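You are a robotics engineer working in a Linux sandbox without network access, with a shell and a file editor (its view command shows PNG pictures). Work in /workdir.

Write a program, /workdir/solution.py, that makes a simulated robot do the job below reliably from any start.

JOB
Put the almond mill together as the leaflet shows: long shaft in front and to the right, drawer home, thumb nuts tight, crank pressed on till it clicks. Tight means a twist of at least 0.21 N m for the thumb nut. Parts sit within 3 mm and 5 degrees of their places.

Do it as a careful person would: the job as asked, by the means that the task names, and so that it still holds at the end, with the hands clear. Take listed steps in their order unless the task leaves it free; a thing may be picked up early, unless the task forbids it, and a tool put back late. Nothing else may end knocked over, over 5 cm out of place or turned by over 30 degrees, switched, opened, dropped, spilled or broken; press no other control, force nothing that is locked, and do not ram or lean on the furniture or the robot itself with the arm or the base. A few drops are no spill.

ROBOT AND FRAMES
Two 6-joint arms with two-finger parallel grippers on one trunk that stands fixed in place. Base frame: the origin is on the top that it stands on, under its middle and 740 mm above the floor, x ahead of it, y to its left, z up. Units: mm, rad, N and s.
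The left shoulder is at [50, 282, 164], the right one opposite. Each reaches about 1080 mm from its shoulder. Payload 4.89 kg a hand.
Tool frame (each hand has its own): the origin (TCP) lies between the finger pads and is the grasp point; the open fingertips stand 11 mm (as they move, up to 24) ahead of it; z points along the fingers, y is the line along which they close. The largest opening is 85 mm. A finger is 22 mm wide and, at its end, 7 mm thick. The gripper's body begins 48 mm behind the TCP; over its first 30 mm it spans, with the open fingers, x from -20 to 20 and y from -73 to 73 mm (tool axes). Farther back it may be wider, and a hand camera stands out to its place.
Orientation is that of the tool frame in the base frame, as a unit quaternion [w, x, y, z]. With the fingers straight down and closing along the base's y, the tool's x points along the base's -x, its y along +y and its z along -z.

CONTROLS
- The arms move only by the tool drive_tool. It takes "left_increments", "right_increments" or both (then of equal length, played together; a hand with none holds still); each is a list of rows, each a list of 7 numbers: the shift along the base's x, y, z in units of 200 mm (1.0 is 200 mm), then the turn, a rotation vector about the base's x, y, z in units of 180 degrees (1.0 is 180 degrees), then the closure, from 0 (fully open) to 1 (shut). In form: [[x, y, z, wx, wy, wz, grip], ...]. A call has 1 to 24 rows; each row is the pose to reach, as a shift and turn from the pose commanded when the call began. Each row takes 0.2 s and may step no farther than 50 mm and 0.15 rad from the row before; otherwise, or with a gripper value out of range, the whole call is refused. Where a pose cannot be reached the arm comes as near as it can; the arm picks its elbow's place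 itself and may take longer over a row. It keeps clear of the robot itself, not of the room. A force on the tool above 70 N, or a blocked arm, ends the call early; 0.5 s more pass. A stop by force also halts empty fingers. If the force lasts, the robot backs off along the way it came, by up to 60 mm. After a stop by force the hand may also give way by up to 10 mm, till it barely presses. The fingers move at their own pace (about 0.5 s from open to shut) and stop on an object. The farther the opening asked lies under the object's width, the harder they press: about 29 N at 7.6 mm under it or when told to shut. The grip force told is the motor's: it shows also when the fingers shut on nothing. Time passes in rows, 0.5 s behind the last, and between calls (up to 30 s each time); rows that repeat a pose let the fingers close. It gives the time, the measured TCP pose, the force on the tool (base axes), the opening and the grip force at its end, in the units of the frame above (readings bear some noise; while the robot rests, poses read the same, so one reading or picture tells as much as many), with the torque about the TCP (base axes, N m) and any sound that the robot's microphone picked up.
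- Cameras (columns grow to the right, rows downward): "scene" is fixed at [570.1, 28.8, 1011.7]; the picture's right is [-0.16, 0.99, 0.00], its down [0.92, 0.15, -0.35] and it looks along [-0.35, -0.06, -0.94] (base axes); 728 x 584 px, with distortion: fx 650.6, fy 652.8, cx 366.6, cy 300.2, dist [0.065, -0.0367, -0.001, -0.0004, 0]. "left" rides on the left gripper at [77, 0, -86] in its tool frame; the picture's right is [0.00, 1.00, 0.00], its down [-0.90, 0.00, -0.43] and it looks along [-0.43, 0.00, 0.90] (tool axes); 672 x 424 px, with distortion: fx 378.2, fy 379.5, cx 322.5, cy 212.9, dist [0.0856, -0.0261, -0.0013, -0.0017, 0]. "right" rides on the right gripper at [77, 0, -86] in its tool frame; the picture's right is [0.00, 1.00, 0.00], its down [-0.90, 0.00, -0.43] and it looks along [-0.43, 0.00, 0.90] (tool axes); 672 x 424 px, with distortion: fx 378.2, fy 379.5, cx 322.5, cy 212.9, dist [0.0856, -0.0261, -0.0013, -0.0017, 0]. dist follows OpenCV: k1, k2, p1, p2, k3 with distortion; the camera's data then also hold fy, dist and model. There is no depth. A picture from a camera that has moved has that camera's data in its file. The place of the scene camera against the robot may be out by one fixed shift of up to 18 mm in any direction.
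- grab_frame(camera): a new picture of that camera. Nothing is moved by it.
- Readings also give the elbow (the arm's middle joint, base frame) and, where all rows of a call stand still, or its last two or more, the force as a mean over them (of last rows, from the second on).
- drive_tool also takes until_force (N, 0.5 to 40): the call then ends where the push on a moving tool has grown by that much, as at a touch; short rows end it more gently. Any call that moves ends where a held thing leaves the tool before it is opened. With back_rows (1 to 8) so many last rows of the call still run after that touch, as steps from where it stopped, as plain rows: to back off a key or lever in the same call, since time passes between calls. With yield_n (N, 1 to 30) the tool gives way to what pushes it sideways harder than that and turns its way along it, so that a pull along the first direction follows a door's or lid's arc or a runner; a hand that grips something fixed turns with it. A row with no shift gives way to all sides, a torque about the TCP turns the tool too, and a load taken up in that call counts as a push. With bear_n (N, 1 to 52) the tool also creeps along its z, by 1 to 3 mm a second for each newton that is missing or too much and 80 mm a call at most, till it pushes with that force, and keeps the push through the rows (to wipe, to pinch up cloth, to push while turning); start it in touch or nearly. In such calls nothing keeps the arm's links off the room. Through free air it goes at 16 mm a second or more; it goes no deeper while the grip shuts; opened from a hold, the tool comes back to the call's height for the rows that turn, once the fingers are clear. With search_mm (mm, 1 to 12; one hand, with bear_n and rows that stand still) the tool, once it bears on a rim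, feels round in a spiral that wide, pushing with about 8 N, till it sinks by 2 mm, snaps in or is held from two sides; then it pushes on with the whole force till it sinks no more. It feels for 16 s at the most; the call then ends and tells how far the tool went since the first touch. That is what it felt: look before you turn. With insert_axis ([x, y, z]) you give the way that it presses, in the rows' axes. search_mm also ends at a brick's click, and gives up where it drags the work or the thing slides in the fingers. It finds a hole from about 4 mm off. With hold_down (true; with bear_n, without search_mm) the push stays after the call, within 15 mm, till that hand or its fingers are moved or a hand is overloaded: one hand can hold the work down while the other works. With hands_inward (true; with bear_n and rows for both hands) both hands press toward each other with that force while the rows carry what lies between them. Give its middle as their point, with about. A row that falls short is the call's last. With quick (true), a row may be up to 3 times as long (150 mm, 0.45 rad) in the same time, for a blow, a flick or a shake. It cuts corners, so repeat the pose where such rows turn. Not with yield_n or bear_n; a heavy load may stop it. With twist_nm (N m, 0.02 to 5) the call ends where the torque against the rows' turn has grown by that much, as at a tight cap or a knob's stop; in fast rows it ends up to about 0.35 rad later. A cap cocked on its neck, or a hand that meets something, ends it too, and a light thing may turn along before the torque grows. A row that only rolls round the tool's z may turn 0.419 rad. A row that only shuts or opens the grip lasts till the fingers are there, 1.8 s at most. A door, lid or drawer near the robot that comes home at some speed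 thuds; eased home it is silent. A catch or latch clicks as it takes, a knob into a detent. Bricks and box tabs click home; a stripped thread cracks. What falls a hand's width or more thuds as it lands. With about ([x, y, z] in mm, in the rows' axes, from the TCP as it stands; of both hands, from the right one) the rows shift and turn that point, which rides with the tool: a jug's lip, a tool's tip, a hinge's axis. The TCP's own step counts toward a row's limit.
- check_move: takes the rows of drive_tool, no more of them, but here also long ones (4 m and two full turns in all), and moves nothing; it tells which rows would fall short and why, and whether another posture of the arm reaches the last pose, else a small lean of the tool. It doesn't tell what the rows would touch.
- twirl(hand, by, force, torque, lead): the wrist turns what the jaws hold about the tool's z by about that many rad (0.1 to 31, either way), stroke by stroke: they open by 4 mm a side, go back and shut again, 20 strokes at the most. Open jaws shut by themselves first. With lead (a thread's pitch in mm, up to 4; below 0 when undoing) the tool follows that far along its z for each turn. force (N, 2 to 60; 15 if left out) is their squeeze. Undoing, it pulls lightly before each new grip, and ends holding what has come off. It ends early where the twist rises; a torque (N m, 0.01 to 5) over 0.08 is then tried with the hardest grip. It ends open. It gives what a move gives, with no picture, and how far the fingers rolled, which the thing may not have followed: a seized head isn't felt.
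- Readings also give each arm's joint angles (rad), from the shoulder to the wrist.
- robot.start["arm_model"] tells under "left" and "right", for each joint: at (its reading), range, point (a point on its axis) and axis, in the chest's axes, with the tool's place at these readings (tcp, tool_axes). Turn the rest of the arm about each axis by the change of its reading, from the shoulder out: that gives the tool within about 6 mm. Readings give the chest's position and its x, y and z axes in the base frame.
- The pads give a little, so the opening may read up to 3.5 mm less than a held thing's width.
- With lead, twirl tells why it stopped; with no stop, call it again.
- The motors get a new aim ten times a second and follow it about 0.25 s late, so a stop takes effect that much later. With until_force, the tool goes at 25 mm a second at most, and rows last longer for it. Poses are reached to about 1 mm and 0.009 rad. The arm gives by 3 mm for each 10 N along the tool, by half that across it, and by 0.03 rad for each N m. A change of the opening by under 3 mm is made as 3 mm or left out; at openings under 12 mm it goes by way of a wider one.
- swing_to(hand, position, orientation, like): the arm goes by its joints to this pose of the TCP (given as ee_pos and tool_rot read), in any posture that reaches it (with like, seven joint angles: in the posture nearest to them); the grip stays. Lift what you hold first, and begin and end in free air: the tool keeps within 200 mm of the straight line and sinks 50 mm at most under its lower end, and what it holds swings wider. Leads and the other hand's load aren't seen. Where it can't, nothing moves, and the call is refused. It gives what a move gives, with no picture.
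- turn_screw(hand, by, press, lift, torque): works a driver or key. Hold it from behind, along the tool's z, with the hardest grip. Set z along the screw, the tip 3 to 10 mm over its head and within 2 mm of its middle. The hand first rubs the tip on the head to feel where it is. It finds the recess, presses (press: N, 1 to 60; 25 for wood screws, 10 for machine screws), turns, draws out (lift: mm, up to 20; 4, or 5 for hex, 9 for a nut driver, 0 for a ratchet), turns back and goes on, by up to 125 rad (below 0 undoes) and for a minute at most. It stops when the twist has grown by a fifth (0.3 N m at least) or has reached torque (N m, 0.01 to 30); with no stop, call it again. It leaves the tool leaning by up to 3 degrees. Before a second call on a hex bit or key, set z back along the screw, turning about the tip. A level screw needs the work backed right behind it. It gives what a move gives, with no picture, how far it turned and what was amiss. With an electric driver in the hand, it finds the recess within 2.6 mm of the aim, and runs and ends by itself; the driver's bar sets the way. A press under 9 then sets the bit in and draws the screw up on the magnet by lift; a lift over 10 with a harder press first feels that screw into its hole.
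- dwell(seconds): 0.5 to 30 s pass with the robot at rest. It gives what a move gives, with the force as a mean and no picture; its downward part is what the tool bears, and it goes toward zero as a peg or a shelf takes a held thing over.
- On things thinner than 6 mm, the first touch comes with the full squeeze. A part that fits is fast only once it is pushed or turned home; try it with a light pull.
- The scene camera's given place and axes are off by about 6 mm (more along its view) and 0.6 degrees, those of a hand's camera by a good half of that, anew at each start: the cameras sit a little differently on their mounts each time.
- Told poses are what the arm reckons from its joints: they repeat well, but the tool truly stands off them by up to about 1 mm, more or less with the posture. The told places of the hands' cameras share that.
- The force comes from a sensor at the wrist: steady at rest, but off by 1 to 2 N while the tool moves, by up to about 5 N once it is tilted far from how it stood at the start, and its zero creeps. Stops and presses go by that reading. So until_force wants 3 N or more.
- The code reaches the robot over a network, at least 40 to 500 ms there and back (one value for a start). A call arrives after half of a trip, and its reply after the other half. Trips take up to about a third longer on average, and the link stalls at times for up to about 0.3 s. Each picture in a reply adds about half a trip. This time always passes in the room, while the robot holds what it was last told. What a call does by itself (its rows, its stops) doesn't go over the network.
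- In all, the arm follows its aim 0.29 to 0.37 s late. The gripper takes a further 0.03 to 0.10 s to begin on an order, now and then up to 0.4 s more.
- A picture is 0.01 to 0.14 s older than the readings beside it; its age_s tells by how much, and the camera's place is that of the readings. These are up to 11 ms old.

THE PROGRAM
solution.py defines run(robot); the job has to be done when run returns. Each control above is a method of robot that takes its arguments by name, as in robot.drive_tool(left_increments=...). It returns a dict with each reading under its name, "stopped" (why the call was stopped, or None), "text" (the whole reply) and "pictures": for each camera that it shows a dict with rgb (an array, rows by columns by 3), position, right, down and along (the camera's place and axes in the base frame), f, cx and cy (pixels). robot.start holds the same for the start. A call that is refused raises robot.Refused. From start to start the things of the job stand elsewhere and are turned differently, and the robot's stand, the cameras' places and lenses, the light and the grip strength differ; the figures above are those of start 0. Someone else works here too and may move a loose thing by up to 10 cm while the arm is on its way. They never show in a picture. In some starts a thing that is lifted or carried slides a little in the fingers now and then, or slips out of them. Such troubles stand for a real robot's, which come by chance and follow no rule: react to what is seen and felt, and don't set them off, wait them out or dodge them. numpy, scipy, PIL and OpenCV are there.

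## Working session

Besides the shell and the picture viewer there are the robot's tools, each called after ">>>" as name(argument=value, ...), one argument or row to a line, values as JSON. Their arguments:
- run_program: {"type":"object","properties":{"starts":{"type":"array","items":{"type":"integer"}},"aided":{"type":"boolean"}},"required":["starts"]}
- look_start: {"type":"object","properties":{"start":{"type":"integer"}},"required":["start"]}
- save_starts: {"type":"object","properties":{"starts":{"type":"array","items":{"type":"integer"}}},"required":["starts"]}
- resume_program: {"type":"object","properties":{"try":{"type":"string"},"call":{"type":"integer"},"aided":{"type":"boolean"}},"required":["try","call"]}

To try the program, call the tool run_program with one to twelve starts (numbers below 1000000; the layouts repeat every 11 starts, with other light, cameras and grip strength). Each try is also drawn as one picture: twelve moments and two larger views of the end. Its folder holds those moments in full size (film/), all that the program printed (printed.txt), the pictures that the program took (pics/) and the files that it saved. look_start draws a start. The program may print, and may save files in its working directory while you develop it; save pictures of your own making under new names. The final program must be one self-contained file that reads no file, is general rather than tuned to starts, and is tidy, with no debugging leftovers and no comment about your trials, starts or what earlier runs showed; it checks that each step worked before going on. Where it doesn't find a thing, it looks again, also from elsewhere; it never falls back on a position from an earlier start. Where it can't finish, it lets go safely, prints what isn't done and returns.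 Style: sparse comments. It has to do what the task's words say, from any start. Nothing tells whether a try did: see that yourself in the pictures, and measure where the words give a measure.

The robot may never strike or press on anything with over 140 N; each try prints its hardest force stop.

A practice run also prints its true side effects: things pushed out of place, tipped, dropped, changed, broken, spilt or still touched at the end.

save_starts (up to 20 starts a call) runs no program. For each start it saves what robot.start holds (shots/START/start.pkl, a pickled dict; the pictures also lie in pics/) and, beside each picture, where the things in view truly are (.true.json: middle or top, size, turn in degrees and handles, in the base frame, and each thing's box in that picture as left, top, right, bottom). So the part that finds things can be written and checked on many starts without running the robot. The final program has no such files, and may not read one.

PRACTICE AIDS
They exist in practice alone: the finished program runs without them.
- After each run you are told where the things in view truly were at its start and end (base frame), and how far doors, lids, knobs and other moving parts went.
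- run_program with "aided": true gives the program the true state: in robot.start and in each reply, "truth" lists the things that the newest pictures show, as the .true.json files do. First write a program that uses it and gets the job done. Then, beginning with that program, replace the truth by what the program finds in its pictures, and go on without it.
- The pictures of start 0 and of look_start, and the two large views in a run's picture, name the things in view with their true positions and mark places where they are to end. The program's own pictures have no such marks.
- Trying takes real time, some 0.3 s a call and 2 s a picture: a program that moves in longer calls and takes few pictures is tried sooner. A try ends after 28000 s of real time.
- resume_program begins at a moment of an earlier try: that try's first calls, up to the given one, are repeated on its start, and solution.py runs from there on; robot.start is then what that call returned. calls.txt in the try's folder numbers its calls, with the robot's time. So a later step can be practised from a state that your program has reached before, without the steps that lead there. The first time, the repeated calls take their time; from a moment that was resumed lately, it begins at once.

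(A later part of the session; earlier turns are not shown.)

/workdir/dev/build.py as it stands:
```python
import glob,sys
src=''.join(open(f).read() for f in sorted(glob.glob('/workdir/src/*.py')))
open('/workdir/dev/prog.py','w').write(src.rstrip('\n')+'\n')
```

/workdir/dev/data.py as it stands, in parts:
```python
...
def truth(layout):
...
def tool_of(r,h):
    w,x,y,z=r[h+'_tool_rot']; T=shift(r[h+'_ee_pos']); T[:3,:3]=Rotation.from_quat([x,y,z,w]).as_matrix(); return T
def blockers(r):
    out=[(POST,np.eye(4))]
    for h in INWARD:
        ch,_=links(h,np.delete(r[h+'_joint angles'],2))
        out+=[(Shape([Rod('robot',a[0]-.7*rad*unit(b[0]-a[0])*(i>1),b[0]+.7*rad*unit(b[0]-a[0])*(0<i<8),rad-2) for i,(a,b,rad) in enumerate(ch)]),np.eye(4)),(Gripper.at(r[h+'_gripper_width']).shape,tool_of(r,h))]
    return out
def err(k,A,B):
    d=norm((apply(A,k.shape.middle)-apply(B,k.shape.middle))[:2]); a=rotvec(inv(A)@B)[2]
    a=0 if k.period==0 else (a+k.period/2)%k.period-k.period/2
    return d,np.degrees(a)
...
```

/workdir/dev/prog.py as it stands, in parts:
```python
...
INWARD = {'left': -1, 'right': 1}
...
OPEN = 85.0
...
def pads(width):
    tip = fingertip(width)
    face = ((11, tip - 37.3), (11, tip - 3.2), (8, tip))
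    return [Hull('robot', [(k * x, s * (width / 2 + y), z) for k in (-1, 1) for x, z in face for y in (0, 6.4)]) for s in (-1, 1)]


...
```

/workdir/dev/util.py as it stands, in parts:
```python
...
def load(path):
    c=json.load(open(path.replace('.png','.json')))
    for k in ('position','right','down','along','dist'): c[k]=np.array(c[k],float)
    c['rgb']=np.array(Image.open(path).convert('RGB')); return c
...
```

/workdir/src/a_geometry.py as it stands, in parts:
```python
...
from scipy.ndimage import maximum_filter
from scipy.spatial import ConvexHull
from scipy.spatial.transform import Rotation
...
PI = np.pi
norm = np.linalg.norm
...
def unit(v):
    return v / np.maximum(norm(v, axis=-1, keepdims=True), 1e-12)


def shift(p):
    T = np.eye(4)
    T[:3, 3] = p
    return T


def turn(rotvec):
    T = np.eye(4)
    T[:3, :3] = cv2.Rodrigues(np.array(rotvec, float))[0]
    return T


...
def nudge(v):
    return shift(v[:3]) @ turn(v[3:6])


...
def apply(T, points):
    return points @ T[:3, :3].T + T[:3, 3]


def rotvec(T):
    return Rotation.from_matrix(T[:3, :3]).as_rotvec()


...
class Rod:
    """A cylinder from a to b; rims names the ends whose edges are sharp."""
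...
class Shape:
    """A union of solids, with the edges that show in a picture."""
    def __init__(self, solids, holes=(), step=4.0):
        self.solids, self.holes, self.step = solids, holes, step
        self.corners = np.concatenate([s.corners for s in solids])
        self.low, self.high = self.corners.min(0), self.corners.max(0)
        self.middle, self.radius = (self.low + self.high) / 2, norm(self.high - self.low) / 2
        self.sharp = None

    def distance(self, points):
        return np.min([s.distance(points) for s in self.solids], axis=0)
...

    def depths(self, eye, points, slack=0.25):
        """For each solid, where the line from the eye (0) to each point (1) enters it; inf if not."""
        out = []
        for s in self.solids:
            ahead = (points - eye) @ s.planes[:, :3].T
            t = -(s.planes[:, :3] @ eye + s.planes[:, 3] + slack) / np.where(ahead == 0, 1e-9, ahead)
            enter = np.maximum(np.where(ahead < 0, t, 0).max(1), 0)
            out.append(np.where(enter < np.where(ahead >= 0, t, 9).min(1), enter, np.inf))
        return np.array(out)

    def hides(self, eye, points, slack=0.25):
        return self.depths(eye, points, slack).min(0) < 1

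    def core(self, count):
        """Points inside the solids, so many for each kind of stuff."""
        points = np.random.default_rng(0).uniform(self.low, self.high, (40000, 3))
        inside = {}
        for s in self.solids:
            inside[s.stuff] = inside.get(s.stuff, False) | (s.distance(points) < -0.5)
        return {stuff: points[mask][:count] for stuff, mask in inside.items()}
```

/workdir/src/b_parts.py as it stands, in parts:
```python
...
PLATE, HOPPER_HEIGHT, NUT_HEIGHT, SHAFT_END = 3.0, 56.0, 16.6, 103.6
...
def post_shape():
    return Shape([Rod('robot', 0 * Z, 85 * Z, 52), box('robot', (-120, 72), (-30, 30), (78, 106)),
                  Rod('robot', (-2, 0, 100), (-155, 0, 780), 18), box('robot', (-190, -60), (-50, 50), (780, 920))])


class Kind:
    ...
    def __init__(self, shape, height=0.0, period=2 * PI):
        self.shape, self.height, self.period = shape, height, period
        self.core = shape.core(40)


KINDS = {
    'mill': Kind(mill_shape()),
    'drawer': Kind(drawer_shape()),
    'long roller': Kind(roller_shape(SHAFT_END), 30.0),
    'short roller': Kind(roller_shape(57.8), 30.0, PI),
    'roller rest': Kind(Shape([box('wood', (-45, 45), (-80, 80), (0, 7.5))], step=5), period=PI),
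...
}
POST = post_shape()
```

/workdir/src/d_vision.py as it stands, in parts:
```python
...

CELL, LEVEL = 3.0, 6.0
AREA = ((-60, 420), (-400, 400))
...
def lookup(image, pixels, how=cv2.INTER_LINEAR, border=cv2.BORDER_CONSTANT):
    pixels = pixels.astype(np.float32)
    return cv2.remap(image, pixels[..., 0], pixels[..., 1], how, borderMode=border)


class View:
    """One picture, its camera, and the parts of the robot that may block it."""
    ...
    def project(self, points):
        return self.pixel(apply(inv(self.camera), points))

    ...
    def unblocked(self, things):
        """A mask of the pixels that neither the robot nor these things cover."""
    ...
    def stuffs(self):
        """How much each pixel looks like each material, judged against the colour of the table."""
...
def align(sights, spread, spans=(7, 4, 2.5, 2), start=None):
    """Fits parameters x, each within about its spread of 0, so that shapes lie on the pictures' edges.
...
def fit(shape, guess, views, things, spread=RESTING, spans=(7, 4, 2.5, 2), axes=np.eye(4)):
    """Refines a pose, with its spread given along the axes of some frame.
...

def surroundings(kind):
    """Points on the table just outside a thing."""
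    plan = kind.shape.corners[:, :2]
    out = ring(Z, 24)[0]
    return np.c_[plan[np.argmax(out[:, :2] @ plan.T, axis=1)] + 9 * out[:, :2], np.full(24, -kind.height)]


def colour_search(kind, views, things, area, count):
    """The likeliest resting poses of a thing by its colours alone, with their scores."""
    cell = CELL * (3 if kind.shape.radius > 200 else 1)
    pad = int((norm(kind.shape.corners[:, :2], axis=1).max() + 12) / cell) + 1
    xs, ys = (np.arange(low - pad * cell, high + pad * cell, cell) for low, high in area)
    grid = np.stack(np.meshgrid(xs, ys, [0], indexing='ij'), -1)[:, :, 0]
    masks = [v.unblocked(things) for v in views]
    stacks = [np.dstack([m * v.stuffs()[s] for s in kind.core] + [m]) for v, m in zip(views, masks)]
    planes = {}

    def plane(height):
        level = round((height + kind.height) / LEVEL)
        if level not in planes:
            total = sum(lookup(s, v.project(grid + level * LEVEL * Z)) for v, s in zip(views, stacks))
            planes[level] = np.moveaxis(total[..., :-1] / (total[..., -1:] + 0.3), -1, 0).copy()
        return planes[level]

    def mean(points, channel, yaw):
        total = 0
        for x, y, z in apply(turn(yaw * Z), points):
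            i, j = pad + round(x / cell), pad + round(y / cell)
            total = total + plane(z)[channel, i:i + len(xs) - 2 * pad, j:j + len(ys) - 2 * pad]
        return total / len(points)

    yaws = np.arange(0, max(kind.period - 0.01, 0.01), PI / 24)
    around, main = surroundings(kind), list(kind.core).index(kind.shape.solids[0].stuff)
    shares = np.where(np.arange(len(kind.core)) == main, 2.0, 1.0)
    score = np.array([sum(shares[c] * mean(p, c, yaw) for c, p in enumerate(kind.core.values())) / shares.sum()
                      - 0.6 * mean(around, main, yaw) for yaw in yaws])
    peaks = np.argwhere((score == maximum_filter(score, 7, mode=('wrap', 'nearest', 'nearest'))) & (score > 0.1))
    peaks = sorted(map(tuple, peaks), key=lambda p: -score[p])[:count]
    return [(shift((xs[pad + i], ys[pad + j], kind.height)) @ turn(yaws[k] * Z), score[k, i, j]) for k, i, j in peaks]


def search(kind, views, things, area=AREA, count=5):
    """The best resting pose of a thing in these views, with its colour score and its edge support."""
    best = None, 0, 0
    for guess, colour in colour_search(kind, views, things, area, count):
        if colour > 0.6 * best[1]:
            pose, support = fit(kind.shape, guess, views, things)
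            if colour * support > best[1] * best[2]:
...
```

```bash
cd /workdir; python3 - <<'EOF'
import re
def sub(f,a,b):
    s=open(f).read(); assert s.count(a)==1,(f,a,s.count(a)); open(f,'w').write(s.replace(a,b))
f='src/a_geometry.py'
s=open(f).read()
i=s.index('    def depths(')
s=s[:i]+'''    def hides(self, eye, points, slack=0.25):
        """Which of the points a solid hides from the eye; a positive slack shrinks the solids."""
        hidden = np.zeros(len(points), bool)
        if not len(points):
            return hidden
        sight = unit(points.mean(0) - eye)
        cone = np.arccos(np.clip((unit(points - eye) @ sight).min(), -1, 1))
        away = self.centres - eye
        size = np.arcsin(np.minimum((self.radii + 3) / norm(away, axis=1), 1))
        for k in np.flatnonzero((np.arccos(np.clip(unit(away) @ sight, -1, 1)) < cone + size) | (size > 1.5)):
            planes = self.solids[k].planes
            ahead = (points - eye) @ planes[:, :3].T
            t = -(planes[:, :3] @ eye + planes[:, 3] + slack) / np.where(ahead == 0, 1e-9, ahead)
            hidden |= np.maximum(np.where(ahead < 0, t, 0).max(1), 0) < np.minimum(np.where(ahead >= 0, t, 1).min(1), 1)
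        return hidden

    def plan(self, count):
        """Points seen from above: on each kind of stuff, and (x, y) just around the shape."""
        xy = np.random.default_rng(0).uniform(self.low[:2] - 12, self.high[:2] + 12, (4000, 2))
        tops = []
        for s in self.solids:
            room = -(xy @ s.planes[:, :2].T + s.planes[:, 3]) / np.where(np.abs(s.planes[:, 2]) < 1e-6, 1e-6, s.planes[:, 2])
            rising = s.planes[:, 2] > -1e-6
            top = room[:, rising].min(1)
            tops.append(np.where(top > room[:, ~rising].max(1), top, -np.inf))
        top, stuff = np.max(tops, 0), np.array([s.stuff for s in self.solids])[np.argmax(tops, 0)]
        on = np.isfinite(top)
        away = cKDTree(xy[on]).query(xy)[0]
        faces = {s.stuff: np.c_[xy, top - 2][on & (stuff == s.stuff)][:count] for s in self.solids}
        return faces, xy[(away > 7) & (away < 14)][:count]


'''
s=s.replace('''        self.sharp = None

    def distance''','''        self.centres = np.array([s.corners.mean(0) for s in solids])
        self.radii = np.array([norm(s.corners - c, axis=1).max() for s, c in zip(solids, self.centres)])
        self.sharp = None

    def distance''').replace('import ConvexHull','import ConvexHull, cKDTree')
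open(f,'w').write(s)
sub('src/b_parts.py','self.core = shape.core(40)','self.faces, self.around = shape.plan(48)')
sub('src/b_parts.py','POST = post_shape()','''POST = post_shape()
LONG_END = Shape([Rod('steel', 64 * X, SHAFT_END * X, 3.8, ())], step=3)''')
f='src/d_vision.py'
s=open(f).read()
i=s.index('def surroundings(')
s=s[:i]+'''def colour_search(kind, views, things, area, count):
    """The likeliest resting poses of a thing by its colours alone, with their scores."""
    cell = CELL * (3 if kind.shape.radius > 200 else 1)
    pad = int((norm(kind.shape.corners[:, :2], axis=1).max() + 20) / cell) + 1
    xs, ys = (np.arange(low - pad * cell, high + pad * cell, cell) for low, high in area)
    grid = np.stack(np.meshgrid(xs, ys, [0], indexing='ij'), -1)[:, :, 0]
    masks = [v.unblocked(things) for v in views]
    stacks = [np.dstack([m * v.stuffs()[s] for s in kind.faces] + [m]) for v, m in zip(views, masks)]
    planes = {}

    def plane(height):
        level = round((height + kind.height) / (2 * cell))
        if level not in planes:
            total = sum(lookup(s, v.project(grid + level * 2 * cell * Z)) for v, s in zip(views, stacks))
            planes[level] = np.moveaxis(total[..., :-1] / (total[..., -1:] + 0.3), -1, 0).copy()
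        return planes[level]

    def mean(points, channel, yaw):
        total = 0
        for x, y, z in apply(turn(yaw * Z), points):
            i, j = pad + round(x / cell), pad + round(y / cell)
            total = total + plane(z)[channel, i:i + len(xs) - 2 * pad, j:j + len(ys) - 2 * pad]
        return total / len(points)

    def rate(yaw):
        main, *others = (mean(points, channel, yaw) for channel, points in enumerate(kind.faces.values()))
        around = mean(np.c_[kind.around, np.full(len(kind.around), -kind.height)], 0, yaw)
        return (main - 0.6 * around) * (0.4 + 0.6 * others[0] if others else 1)

    yaws = np.arange(0, max(kind.period - 0.01, 0.01), PI / 24)
    score = np.array([rate(yaw) for yaw in yaws])
    peaks = np.argwhere((score == maximum_filter(score, 5, mode=('wrap', 'nearest', 'nearest'))) & (score > 0.1))
    peaks = sorted(map(tuple, peaks), key=lambda p: -score[p])[:count]
    return [(shift((xs[pad + i], ys[pad + j], kind.height)) @ turn(yaws[k] * Z), score[k, i, j]) for k, i, j in peaks]


def search(kind, views, things, area=AREA):
    """The best resting pose of a thing in these views, with its colour score and its edge support."""
    best = None, 0, 0
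    for guess, colour in colour_search(kind, views, things, area, 5):
        if colour > 0.7 * best[1]:
            pose, support = fit(kind.shape, guess, views, things)
            if colour * support > best[1] * best[2]:
                best = pose, colour, support
    return best


def long_end(roller, views, things):
    """A roller's pose turned so that its longer shaft lies along x, and the support for a long shaft there."""
    ends = [roller, roller @ turn(PI * Z)]
    support = [fit(LONG_END, pose, views, things, (1, 1, 0.5, 1e-4, 1e-4, 0.02), (3, 2))[1] for pose in ends]
    return ends[int(np.argmax(support))], max(support)


def calibrate(shots, things, mounts):
    """Fits the hand cameras' mounts together with the resting things, on their edges and the open pads.

    shots are (hand, view, tool pose); things are (shape, pose). Returns the mounts and the poses.
    """
    hands, pad_shape = list(mounts), Shape(pads(OPEN), step=2)
    sights = []

    def moved(pose, x):
        return shift((x[0], x[1], 0)) @ pose @ turn(x[2] * Z)

    for hand, view, tool in shots:
        def camera(x, view=view, at=6 * hands.index(hand)):
            return view.told @ nudge(x[at:at + 6])
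        for k, (shape, pose) in enumerate(things):
            def poses(x, camera=camera, pose=pose, at=6 * len(hands) + 3 * k):
                return camera(x), moved(pose, x[at:at + 3])
            sights.append((view, shape, poses, view.blockers + things[:k] + things[k + 1:]))
        sights.append((view, pad_shape, lambda x, camera=camera, tool=tool: (camera(x), tool), []))
    spread = [2, 2, 2, 0.006, 0.006, 0.006] * len(hands) + [10, 10, 0.2] * len(things)
    x = np.r_[np.concatenate([np.r_[mounts[h][:3, 3], rotvec(mounts[h])] for h in hands]), np.zeros(3 * len(things))]
    x = align([s for s in sights if s[1] is not pad_shape], spread, (7, 4), x)[0]
    x, counts = align(sights, spread, (6, 4, 2.5, 2), x)
    rest = x[6 * len(hands):].reshape(-1, 3)
    return {h: nudge(x[6 * k:]) for k, h in enumerate(hands)}, [moved(p, d) for (_, p), d in zip(things, rest)], counts


'''
s=s.replace('CELL, LEVEL = 3.0, 6.0','CELL = 3.0')
open(f,'w').write(s)
EOF
python3 dev/build.py
cat > /tmp/t.py <<'EOF'
import sys; sys.path.insert(0,'/workdir/dev')
from data import *
import time
np.set_printoptions(precision=1,suppress=True,linewidth=160)
M={}
for s in range(11):
    T=truth(s); L=pickle.load(open(f'/workdir/runs/007_start{s}/log.pkl','rb')); t0=time.time()
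    V=[View(p,blockers(r)) for c,p,r in L[3:7]]; things=[]; out=[]
    shots=[(c,v,tool_of(r,c)) for v,(c,p,r) in zip(V,L[3:7])]
    SV=View(L[2][1],blockers(L[2][2]))
    for n in ['mill','drawer','short roller','short roller','hopper','lid','roller rest','crank','nut 1','nut 2','leaflet']:
        k=KINDS[n.rstrip(' 12')]
        if n=='leaflet':
            c=apply(M[s],np.array([0,280,0.])); P,c,e=search(k,V+[SV],things,((c[0]-90,c[0]+90),(c[1]-160,c[1]+160)))
        else: P,c,e=search(k,V,things)
        if P is None: out.append(n+' NONE'); continue
        if n=='short roller':
            P2,le=long_end(P,V,things); out.append(f'L{le:.2f}')
            if le>0.4: n='long roller';k=KINDS[n];P=P2
        things.append((k.shape,P))
        if n=='mill':
            mounts,(P,),cn=calibrate(shots,things,{h:np.eye(4) for h in INWARD}); things=[(k.shape,P)]
            for h,v,_ in shots: v.camera=v.told@mounts[h]
            print(*[np.r_[m[:3,3],np.degrees(rotvec(m))*10] for m in mounts.values()],(100*cn[:,1]/(cn[:,0]+1)).astype(int))
            M[s]=P; out.append(f'mill {P[:2,3]} {np.degrees(rotvec(P)[2]):.1f} c{c:.2f} e{e:.2f}'); continue
        if n not in T: continue
        d,a=min(err(k,P,T[m]) for m in T if m.rstrip(' 12')==n.rstrip(' 12'))
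        out.append(f"{n[:2]} {d:.0f}/{a:.0f} {c*100:.0f},{e*100:.0f}")
    print(s,' | '.join(out),round(time.time()-t0,1),flush=True)
pickle.dump(M,open('/workdir/dev/mills.pkl','wb'))
EOF
OMP_NUM_THREADS=1 python3 /tmp/t.py
```

```text
[ 0.5 -0.  -0.6  0.8 -1.7 -2.4] [ 0.4  2.7  0.6 -1.9 -1.2  0.8] [83 68 69 46 79 53 70 40]Traceback (most recent call last):
  File "/tmp/t.py", line 18, in <module>
    P2,le=long_end(P,V,things); out.append(f'L{le:.2f}')
          ~~~~~~~~^^^^^^^^^^^^
  File "/workdir/dev/prog.py", line 654, in long_end
    support = [fit(LONG_END, pose, views, things, (1, 1, 0.5, 1e-4, 1e-4, 0.02), (3, 2))[1] for pose in ends]
               ~~~^^^^^^^^^^^^^^^^^^^^^^^^^^^^^^^^^^^^^^^^^^^^^^^^^^^^^^^^^^^^^^^^^^^^^^
  File "/workdir/dev/prog.py", line 600, in fit
    x, counts = align(sights, spread, spans)
                ~~~~~^^^^^^^^^^^^^^^^^^^^^^^
  File "/workdir/dev/prog.py", line 559, in align
    found = [view.match(shape, *poses(x), others, span) for view, shape, poses, others in sights]
             ~~~~~~~~~~^^^^^^^^^^^^^^^^^^^^^^^^^^^^^^^^
  File "/workdir/dev/prog.py", line 530, in match
    points, along = shape.outline(eye)
                    ~~~~~~~~~~~~~^^^^^
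  File "/workdir/dev/prog.py", line 172, in outline
    points, along = joined(e for s in self.solids for e in s.edges(self.step))
    ^^^^^^^^^^^^^
ValueError: not enough values to unpack (expected 2, got 0)
```

```bash
cd /workdir; ls; ls src dev runs | head -80; wc -l src/*.py; cat src/a_geometry.py
```

```text
dev
pics
runs
shots
solution.py
src
start0
dev:
__pycache__
build.py
bundle.py
data.py
kin.py
mills.pkl
models.py
mont.py
prog.py
shape.py
util.py

runs:
002_start1
003_start8
004_start0
005_start0
006_start0
007_start0
007_start1
007_start10
007_start2
007_start3
007_start4
007_start5
007_start6
007_start7
007_start8
007_start9
008_start4

src:
a_geometry.py
b_parts.py
c_arm.py
d_vision.py
  215 src/a_geometry.py
   91 src/b_parts.py
  126 src/c_arm.py
  252 src/d_vision.py
  684 total
"""Puts the almond mill together: drawer, rollers, hopper, thumb nuts, crank, lid.

Parts are found by fitting their shapes to the pictures. Poses are 4x4 matrices in mm.
A part's own axes are those of the mill it ends up in: x to the right, y to the back, z up.
"""
from itertools import combinations, product

import cv2
import numpy as np
from scipy.ndimage import maximum_filter
from scipy.spatial import ConvexHull, cKDTree
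from scipy.spatial.transform import Rotation

X, Y, Z = np.eye(3)
PI = np.pi
norm = np.linalg.norm


class Failed(Exception):
    """A step could not be done."""


# ---------------------------------------------------------------- geometry

def unit(v):
    return v / np.maximum(norm(v, axis=-1, keepdims=True), 1e-12)


def shift(p):
    T = np.eye(4)
    T[:3, 3] = p
    return T


def turn(rotvec):
    T = np.eye(4)
    T[:3, :3] = cv2.Rodrigues(np.array(rotvec, float))[0]
    return T


def frame(p, x, y, z):
    T = shift(p)
    T[:3, :3] = Rotation.from_matrix(np.c_[x, y, z]).as_matrix()
    return T


def nudge(v):
    return shift(v[:3]) @ turn(v[3:6])


def inv(T):
    out = np.eye(4)
    out[:3, :3] = T[:3, :3].T
    out[:3, 3] = -T[:3, :3].T @ T[:3, 3]
    return out


def apply(T, points):
    return points @ T[:3, :3].T + T[:3, 3]


def rotvec(T):
    return Rotation.from_matrix(T[:3, :3]).as_rotvec()


def gap(A, B):
    """Distance and angle between two poses."""
    return norm(A[:3, 3] - B[:3, 3]), norm(rotvec(inv(A) @ B))


def blend(A, B, share):
    return shift(share * (B[:3, 3] - A[:3, 3])) @ A @ turn(share * rotvec(inv(A) @ B))


def across(t):
    a = unit(np.cross(t, np.eye(3)[np.argmin(np.abs(t), axis=-1)]))
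    return a, np.cross(t, a)


def ring(axis, count):
    u, v = across(np.array(axis, float))
    a = np.arange(count)[:, None] * 2 * PI / count
    return np.cos(a) * u + np.sin(a) * v, np.cos(a) * v - np.sin(a) * u


class Hull:
    """A convex solid."""

    def __init__(self, stuff, corners):
        self.stuff, self.corners = stuff, np.array(corners, float)
        planes = ConvexHull(self.corners).equations
        self.planes = planes[np.unique(planes.round(5) + 0.0, axis=0, return_index=True)[1]]

    def distance(self, points):
        beyond = points @ self.planes[:, :3].T + self.planes[:, 3]
        outside = np.maximum(self.corners.min(0) - points, points - self.corners.max(0))
        deepest = beyond.max(-1)
        return np.where(deepest > 0, np.maximum(deepest, norm(np.maximum(outside, 0), axis=-1)), deepest)

    def edges(self, step):
        on = np.abs(self.corners @ self.planes[:, :3].T + self.planes[:, 3]) < 1e-4
        for i, j in combinations(range(len(self.corners)), 2):
            d = self.corners[j] - self.corners[i]
            n = int(norm(d) / step + 0.4)
            if n and (on[i] & on[j]).sum() > 1:
                yield self.corners[i] + np.outer((np.arange(n) + 0.5) / n, d), np.tile(unit(d), (n, 1))


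class Rod:
    """A cylinder from a to b; rims names the ends whose edges are sharp."""

    def __init__(self, stuff, a, b, radius, rims=(0, 1)):
        self.stuff, self.radius, self.rims = stuff, radius, rims
        self.a, self.b = np.array(a, float), np.array(b, float)
        self.axis, self.length = unit(self.b - self.a), norm(self.b - self.a)
        out = ring(self.axis, 24)[0]
        ends = [[*self.axis, -self.axis @ self.b], [*-self.axis, self.axis @ self.a]]
        self.planes = np.r_[np.c_[out, -out @ self.a - 0.992 * radius], ends]
        self.corners = np.r_[self.a + radius * out[::2], self.b + radius * out[::2]]

    def distance(self, points):
        h = (points - self.a) @ self.axis
        side = norm(points - self.a - h[..., None] * self.axis, axis=-1) - self.radius
        end = np.maximum(-h, h - self.length)
        return np.where((side > 0) & (end > 0), np.hypot(side, end), np.maximum(side, end))

    def edges(self, step):
        out, along = ring(self.axis, max(12, int(2 * PI * self.radius / step)))
        for k in self.rims:
            yield (self.a, self.b)[k] + self.radius * out, along

    def flanks(self, eye, step):
        w = eye - self.a
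        w = w - (w @ self.axis) * self.axis
        c, w = min(self.radius / max(norm(w), 1e-6), 1), unit(w)
        n = max(2, int(1.5 * self.length / step))
        spine = self.a + np.outer((np.arange(n) + 1) / (n + 1), self.b - self.a)
        for k in (-1, 1):
            out = c * w + k * np.sqrt(1 - c * c) * np.cross(self.axis, w)
            yield spine + self.radius * out, np.tile(self.axis, (n, 1))


def box(stuff, xs, ys, zs):
    return Hull(stuff, list(product(xs, ys, zs)))


def slab(stuff, xs, profile):
    return Hull(stuff, [(x, y, z) for x in xs for y, z in profile])


def joined(pairs):
    return [np.concatenate(column) for column in zip(*pairs)]


class Shape:
    """A union of solids, with the edges that show in a picture."""

    def __init__(self, solids, holes=(), step=4.0):
        self.solids, self.holes, self.step = solids, holes, step
        self.corners = np.concatenate([s.corners for s in solids])
        self.low, self.high = self.corners.min(0), self.corners.max(0)
        self.middle, self.radius = (self.low + self.high) / 2, norm(self.high - self.low) / 2
        self.centres = np.array([s.corners.mean(0) for s in solids])
        self.radii = np.array([norm(s.corners - c, axis=1).max() for s, c in zip(solids, self.centres)])
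        self.sharp = None

    def distance(self, points):
        return np.min([s.distance(points) for s in self.solids], axis=0)

    def outline(self, eye):
        if self.sharp is None:
            points, along = joined(e for s in self.solids for e in s.edges(self.step))
            u, v = across(along)
            a = (np.arange(24)[:, None, None] + 0.37) * PI / 12
            solid = (self.distance(points + 0.4 * (np.cos(a) * u + np.sin(a) * v)) < 0).sum(0)
            keep = (np.abs(solid - 12) > 1) & (solid < 22)
            self.sharp = [(points[keep], along[keep])]
            for centre, axis, radius in self.holes:
                out, along = ring(axis, 14)
                self.sharp.append((centre + radius * out, along))
        flanks = [f for s in self.solids if isinstance(s, Rod) for f in s.flanks(eye, self.step)]
        return joined(self.sharp + flanks)

    def hides(self, eye, points, slack=0.25):
        """Which of the points a solid hides from the eye; a positive slack shrinks the solids."""
        hidden = np.zeros(len(points), bool)
        if not len(points):
            return hidden
        sight = unit(points.mean(0) - eye)
        cone = np.arccos(np.clip((unit(points - eye) @ sight).min(), -1, 1))
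        away = self.centres - eye
        size = np.arcsin(np.minimum((self.radii + 3) / norm(away, axis=1), 1))
        for k in np.flatnonzero((np.arccos(np.clip(unit(away) @ sight, -1, 1)) < cone + size) | (size > 1.5)):
            planes = self.solids[k].planes
            ahead = (points - eye) @ planes[:, :3].T
            t = -(planes[:, :3] @ eye + planes[:, 3] + slack) / np.where(ahead == 0, 1e-9, ahead)
            hidden |= np.maximum(np.where(ahead < 0, t, 0).max(1), 0) < np.minimum(np.where(ahead >= 0, t, 1).min(1), 1)
        return hidden

    def plan(self, count):
        """Points seen from above: on each kind of stuff, and (x, y) just around the shape."""
        xy = np.random.default_rng(0).uniform(self.low[:2] - 12, self.high[:2] + 12, (4000, 2))
        tops = []
        for s in self.solids:
            room = -(xy @ s.planes[:, :2].T + s.planes[:, 3]) / np.where(np.abs(s.planes[:, 2]) < 1e-6, 1e-6, s.planes[:, 2])
            rising = s.planes[:, 2] > -1e-6
            top = room[:, rising].min(1)
            tops.append(np.where(top > room[:, ~rising].max(1), top, -np.inf))
        top, stuff = np.max(tops, 0), np.array([s.stuff for s in self.solids])[np.argmax(tops, 0)]
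        on = np.isfinite(top)
        away = cKDTree(xy[on]).query(xy)[0]
        faces = {s.stuff: np.c_[xy, top - 2][on & (stuff == s.stuff)][:count] for s in self.solids}
        return faces, xy[(away > 7) & (away < 14)][:count]
```

```bash
cd /workdir; cat src/b_parts.py; cat src/c_arm.py
```

```text
# ---------------------------------------------------------------- the things

FLOOR, WALL_TOP, SLOT_Y, SHAFT_Z, STUD_X, STUD_TOP = 8.0, 124.7, 23.0, 98.1, 68.0, 146.0
PLATE, HOPPER_HEIGHT, NUT_HEIGHT, SHAFT_END = 3.0, 56.0, 16.6, 103.6


def mill_shape():
    solids = [box('red', (-60, 60), (-96.8, 59.8), (0, FLOOR)), box('red', (-43.1, 43.1), (52.2, 56), (FLOOR, 68.8))]
    for s in (-1, 1):
        wall = (s * 43.1, s * 54.9)
        middle = [(k * y, z) for k in (-1, 1) for y, z in ((17.9, 94.1), (17.9, 123.2), (16.4, WALL_TOP))]
        solids += [box('red', wall, (-55.7, 55.7), (FLOOR, 94.1)), slab('red', wall, middle),
                   box('red', (s * 54.9, s * 80.9), (-11.9, 11.9), (114, WALL_TOP)),
                   Rod('steel', (s * STUD_X, 0, WALL_TOP), (s * STUD_X, 0, STUD_TOP), 3.05, (0,))]
        for k, tab in ((-1, -80.2), (1, 42.6)):
            horn = ((28, 94.1), (55.7, 94.1), (40.1, WALL_TOP), (29.5, WALL_TOP), (28, 123.2))
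            solids += [slab('red', wall, [(k * y, z) for y, z in horn]),
                       box('red', (s * 60, s * 82.1), (tab - 11.8, tab + 11.8), (0, 3.7)),
                       Rod('steel', (s * 72.1, tab, 3.7), (s * 72.1, tab, 7.1), 4.9, (1,))]
    return Shape(solids, step=5)


def drawer_shape():
    solids = [box('wood', (-37.2, 37.2), (-48.4, 48.4), (0, 4.5)),
              Rod('brass', (0, -52, 24), (0, -60, 24), 4.3, ()), Rod('brass', (0, -60, 24), (0, -72, 24), 8.3, ())]
    for s in (-1, 1):
        solids += [box('wood', (-40.8, 40.8), (s * 48.4, s * 51.8), (0, 41.4)),
                   box('wood', (s * 37.2, s * 40.8), (-48.4, 48.4), (0, 41.4))]
    return Shape(solids)


def roller_shape(end):
    return Shape([Rod('stone', -24.9 * X, 24.9 * X, 22),
                  Rod('steel', -41.7 * X, -24.9 * X, 7, (0,)), Rod('steel', 24.9 * X, 41.7 * X, 7, (1,)),
                  Rod('steel', -57.8 * X, -41.7 * X, 3.8, (0,)), Rod('steel', 41.7 * X, end * X, 3.8, (1,))], step=3)


def hopper_shape():
    funnel = [(i * x, j * y, z) for i in (-1, 1) for j in (-1, 1) for x, y, z in ((16.5, 16.5, PLATE), (28.1, 45.1, 41.8))]
    solids = [box('steel', (-81.1, 81.1), (-30.1, 30.1), (0, PLATE)), Hull('steel', funnel)]
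    for s in (-1, 1):
        solids += [box('steel', (s * 25, s * 28.1), (-45.1, 45.1), (41.8, 55.8)),
                   box('steel', (-25, 25), (s * 42, s * 45.1), (41.8, 55.8))]
    return Shape(solids, [((s * STUD_X, 0, PLATE), Z, 3.8) for s in (-1, 1)])


def nut_shape():
    return Shape([Rod('brass', 6.3 * Z, NUT_HEIGHT * Z, 13.8), Rod('brass', 0 * Z, 6.3 * Z, 6.8, (0,))],
                 [(NUT_HEIGHT * Z, Z, 2.9)], step=3)


def crank_shape():
    """Origin at the socket's mouth, the arm along y."""
    return Shape([Rod('steel', 0 * X, 21.2 * X, 9), box('steel', (15.6, 20.6), (0, 66.6), (-6.5, 6.5)),
                  Rod('black', (26, 60.3, 0), (59, 60.3, 0), 8.3, (1,))], [(0 * X, X, 4.6)], step=3)


def lid_shape():
    return Shape([box('wood', (-30.2, 30.2), (-47.2, 47.2), (6, 11.6)), box('wood', (-24, 24), (-41, 41), (0, 6)),
                  Rod('brass', 11.6 * Z, 18 * Z, 5.2, ()), Rod('brass', 18 * Z, 34 * Z, 9.2, ())])


def post_shape():
    return Shape([Rod('robot', 0 * Z, 85 * Z, 52), box('robot', (-120, 72), (-30, 30), (78, 106)),
                  Rod('robot', (-2, 0, 100), (-155, 0, 780), 18), box('robot', (-190, -60), (-50, 50), (780, 920))])


class Kind:
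    """A sort of thing: its shape, how high its origin rests, and the turn after which it looks the same."""

    def __init__(self, shape, height=0.0, period=2 * PI):
        self.shape, self.height, self.period = shape, height, period
        self.faces, self.around = shape.plan(48)


KINDS = {
    'mill': Kind(mill_shape()),
    'drawer': Kind(drawer_shape()),
    'long roller': Kind(roller_shape(SHAFT_END), 30.0),
    'short roller': Kind(roller_shape(57.8), 30.0, PI),
    'roller rest': Kind(Shape([box('wood', (-45, 45), (-80, 80), (0, 7.5))], step=5), period=PI),
    'hopper': Kind(hopper_shape(), period=PI),
    'lid': Kind(lid_shape(), period=PI),
    'crank': Kind(crank_shape(), 9.0),
    'nut': Kind(nut_shape(), period=0),
    'leaflet': Kind(Shape([slab('paper', (-210, 210), ((-96, 0), (96, 0), (52, 265)))], step=12)),
}
POST = post_shape()
LONG_END = Shape([Rod('steel', 64 * X, SHAFT_END * X, 3.8, ())], step=3)


# ---------------------------------------------------------------- the arms

INWARD = {'left': -1, 'right': 1}
JOINT_LOW = np.array([-2.96, -1.65, 0.04, -1.15, -2.96, -3.05])
JOINT_HIGH = np.array([2.96, 1.95, 2.86, 4.76, 2.96, 3.05])
UPPER_ARM, FOREARM, SIDE_STEP, WRIST, HAND = 425.0, 392.0, 134.0, 100.0, 242.0
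OPEN = 85.0
DOWN = turn(PI * Y)
CAMERA = frame((77, 0, -86), Y, (-0.903, 0, -0.43), (-0.43, 0, 0.903))


def shoulder(hand):
    return np.array([60.0, -420.0 * INWARD[hand], 164.0])


def links(hand, joints):
    """For rows of six joint angles: the arm's links as (from, to, radius), and the tool poses."""
    s, q = INWARD[hand], np.atleast_2d(joints)[:, :, None]
    ahead = np.cos(q[:, 0]) * X + s * np.sin(q[:, 0]) * Y
    side = s * np.cross(Z, ahead)
    base = shoulder(hand) + 0 * ahead
    elbow = base + UPPER_ARM * (np.sin(q[:, 1]) * ahead + np.cos(q[:, 1]) * Z)
    fore = q[:, 1] + q[:, 2]
    wrist1 = elbow + FOREARM * (np.sin(fore) * ahead + np.cos(fore) * Z) + 7 * side
    wrist2 = wrist1 + (SIDE_STEP - 7) * side
    pitch = fore - q[:, 3]
    neck = np.cos(pitch) * ahead - np.sin(pitch) * Z
    wrist3 = wrist2 + WRIST * neck
    z = np.cos(q[:, 4]) * side - np.sin(q[:, 4]) * (np.sin(pitch) * ahead + np.cos(pitch) * Z)
    x = -np.cos(q[:, 5]) * neck - s * np.sin(q[:, 5]) * np.cross(z, neck)
    tools = np.tile(np.eye(4), (len(q), 1, 1))
    tools[:, :3] = np.stack([x, np.cross(z, x), z, wrist3 + HAND * z], -1)
    return [(base - 164 * Z, base - 140 * Z, 76), (base - 140 * Z, base + 20 * Z, 64), (base, base + 152 * side, 62),
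            (base + 138 * side, elbow + 138 * side, 46), (elbow, elbow + 152 * side, 62), (elbow + 7 * side, wrist1, 42),
            (wrist1 - 20 * side, wrist2, 43), (wrist2 - 20 * neck, wrist3, 43), (wrist3 - 20 * z, wrist3 + 135 * z, 42)], tools


def tool_at(hand, joints):
    return links(hand, joints)[1][0]


def reach(hand, tool):
    """The joint angles for a tool pose, elbow up and wrist unflipped; None if out of range."""
    s, z = INWARD[hand], tool[:3, 2]
    w = tool[:3, 3] - HAND * z - shoulder(hand)
    square = w[0] ** 2 + w[1] ** 2 - SIDE_STEP ** 2
    if square < 50 ** 2:
        return None
    out = np.sqrt(square)
    pan = (np.arctan2(w[1], w[0]) - np.arctan2(s * SIDE_STEP, out) + PI) % (2 * PI) - PI
    c, n = np.cos(pan), np.sin(pan)
    bend = np.arccos(np.clip(s * (c * z[1] - n * z[0]), -1, 1))
    pitch = np.arctan2(-c * z[0] - n * z[1], -z[2])
    neck = np.array([c * np.cos(pitch), n * np.cos(pitch), -np.sin(pitch)])
    u, v = out - WRIST * np.cos(pitch), w[2] + WRIST * np.sin(pitch)
    cosine = (u * u + v * v - UPPER_ARM ** 2 - FOREARM ** 2) / (2 * UPPER_ARM * FOREARM)
    if abs(cosine) > 1:
        return None
    elbow = np.arccos(cosine)
    lift = np.arctan2(u, v) - np.arctan2(FOREARM * np.sin(elbow), UPPER_ARM + FOREARM * cosine)
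    roll = s * np.arctan2(tool[:3, 1] @ neck, -tool[:3, 0] @ neck)
    q = np.array([s * pan, lift, elbow, (lift + elbow - pitch - JOINT_LOW[3]) % (2 * PI) + JOINT_LOW[3], bend, roll])
    return q if within_range(q) else None


def within_range(q):
    return np.all(q > JOINT_LOW + 0.03) and np.all(q < JOINT_HIGH - 0.03) and 0.3 < q[4] < PI - 0.3


def fingertip(width):
    """How far the fingertips stand ahead of the TCP; they advance as they close."""
    return 11.3 + 0.94 * (np.sqrt(57.15 ** 2 - (width / 2 - 5) ** 2) - 43.1)


def pads(width):
    tip = fingertip(width)
    face = ((11, tip - 37.3), (11, tip - 3.2), (8, tip))
    return [Hull('robot', [(k * x, s * (width / 2 + y), z) for k in (-1, 1) for x, z in face for y in (0, 6.4)]) for s in (-1, 1)]


class Gripper:
    """The fingers, their linkage and the camera at one opening, in the tool frame."""
    made = {}

    def __init__(self, width):
        tip, half = fingertip(width), width / 2
        solids = pads(width)
        for s in (-1, 1):
            def profile(*points):
                return [(s * (half + y), tip + z) for y, z in points]
            knuckle = (s * (62 + 0.08 * width), -62 - 0.3 * width)
            solids += [slab('robot', (-7.6, 7.6), profile((6, -7), (11, -7), (12.8, -12), (12.8, -37), (1, -37))),
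                       slab('robot', (-7.6, 7.6), profile((1, -37), (14, -37), (26, -47), (1, -52))),
                       slab('robot', (-13.5, 13.5), profile((22, -45), (28, -46), (32, -52)) + [knuckle, (s * 30, -90)]),
                       slab('robot', (-19.5, 19.5), profile((2, -41), (13, -41), (15, -48)) + [(s * 19, -82), (s * 6, -82)])]
        self.shape = Shape(solids)
        body = [Rod('robot', -142 * Z, -68 * Z, 38), box('robot', (-20, 20), (-38, 38), (-70, -52)),
                box('robot', (-62, -30), (-22, 22), (-150, -112)), Rod('robot', (35, 0, -140), (80, 0, -100), 8),
                Hull('robot', apply(CAMERA, np.array(list(product((-14, 14), (-14, 14), (-27, 2))), float)))]
        self.points = np.concatenate([s.corners for s in solids] + [p for s in solids for p, _ in s.edges(9)]
                                     + [p for s in body for p, _ in s.edges(12)] + [body[-1].corners])

    @classmethod
    def at(cls, width):
        key = int(round(min(max(width, 0), OPEN)))
        if key not in cls.made:
            cls.made[key] = cls(float(key))
        return cls.made[key]


def link_distance(link, points):
    a, b, radius = link
    d = (b - a)[:, None]
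    share = np.clip(((points - a[:, None]) * d).sum(-1) / (d * d).sum(-1), 0, 1)
    return norm(points - a[:, None] - share[..., None] * d, axis=-1) - radius


def link_balls(chain):
    points, radii = [], []
    for a, b, radius in chain:
        n = int(norm(b[0] - a[0]) / radius) + 2
        points.append(a[:, None] + np.linspace(0, 1, n)[:, None] * (b - a)[:, None])
        radii += [radius] * n
    return np.concatenate(points, 1), np.array(radii)
```

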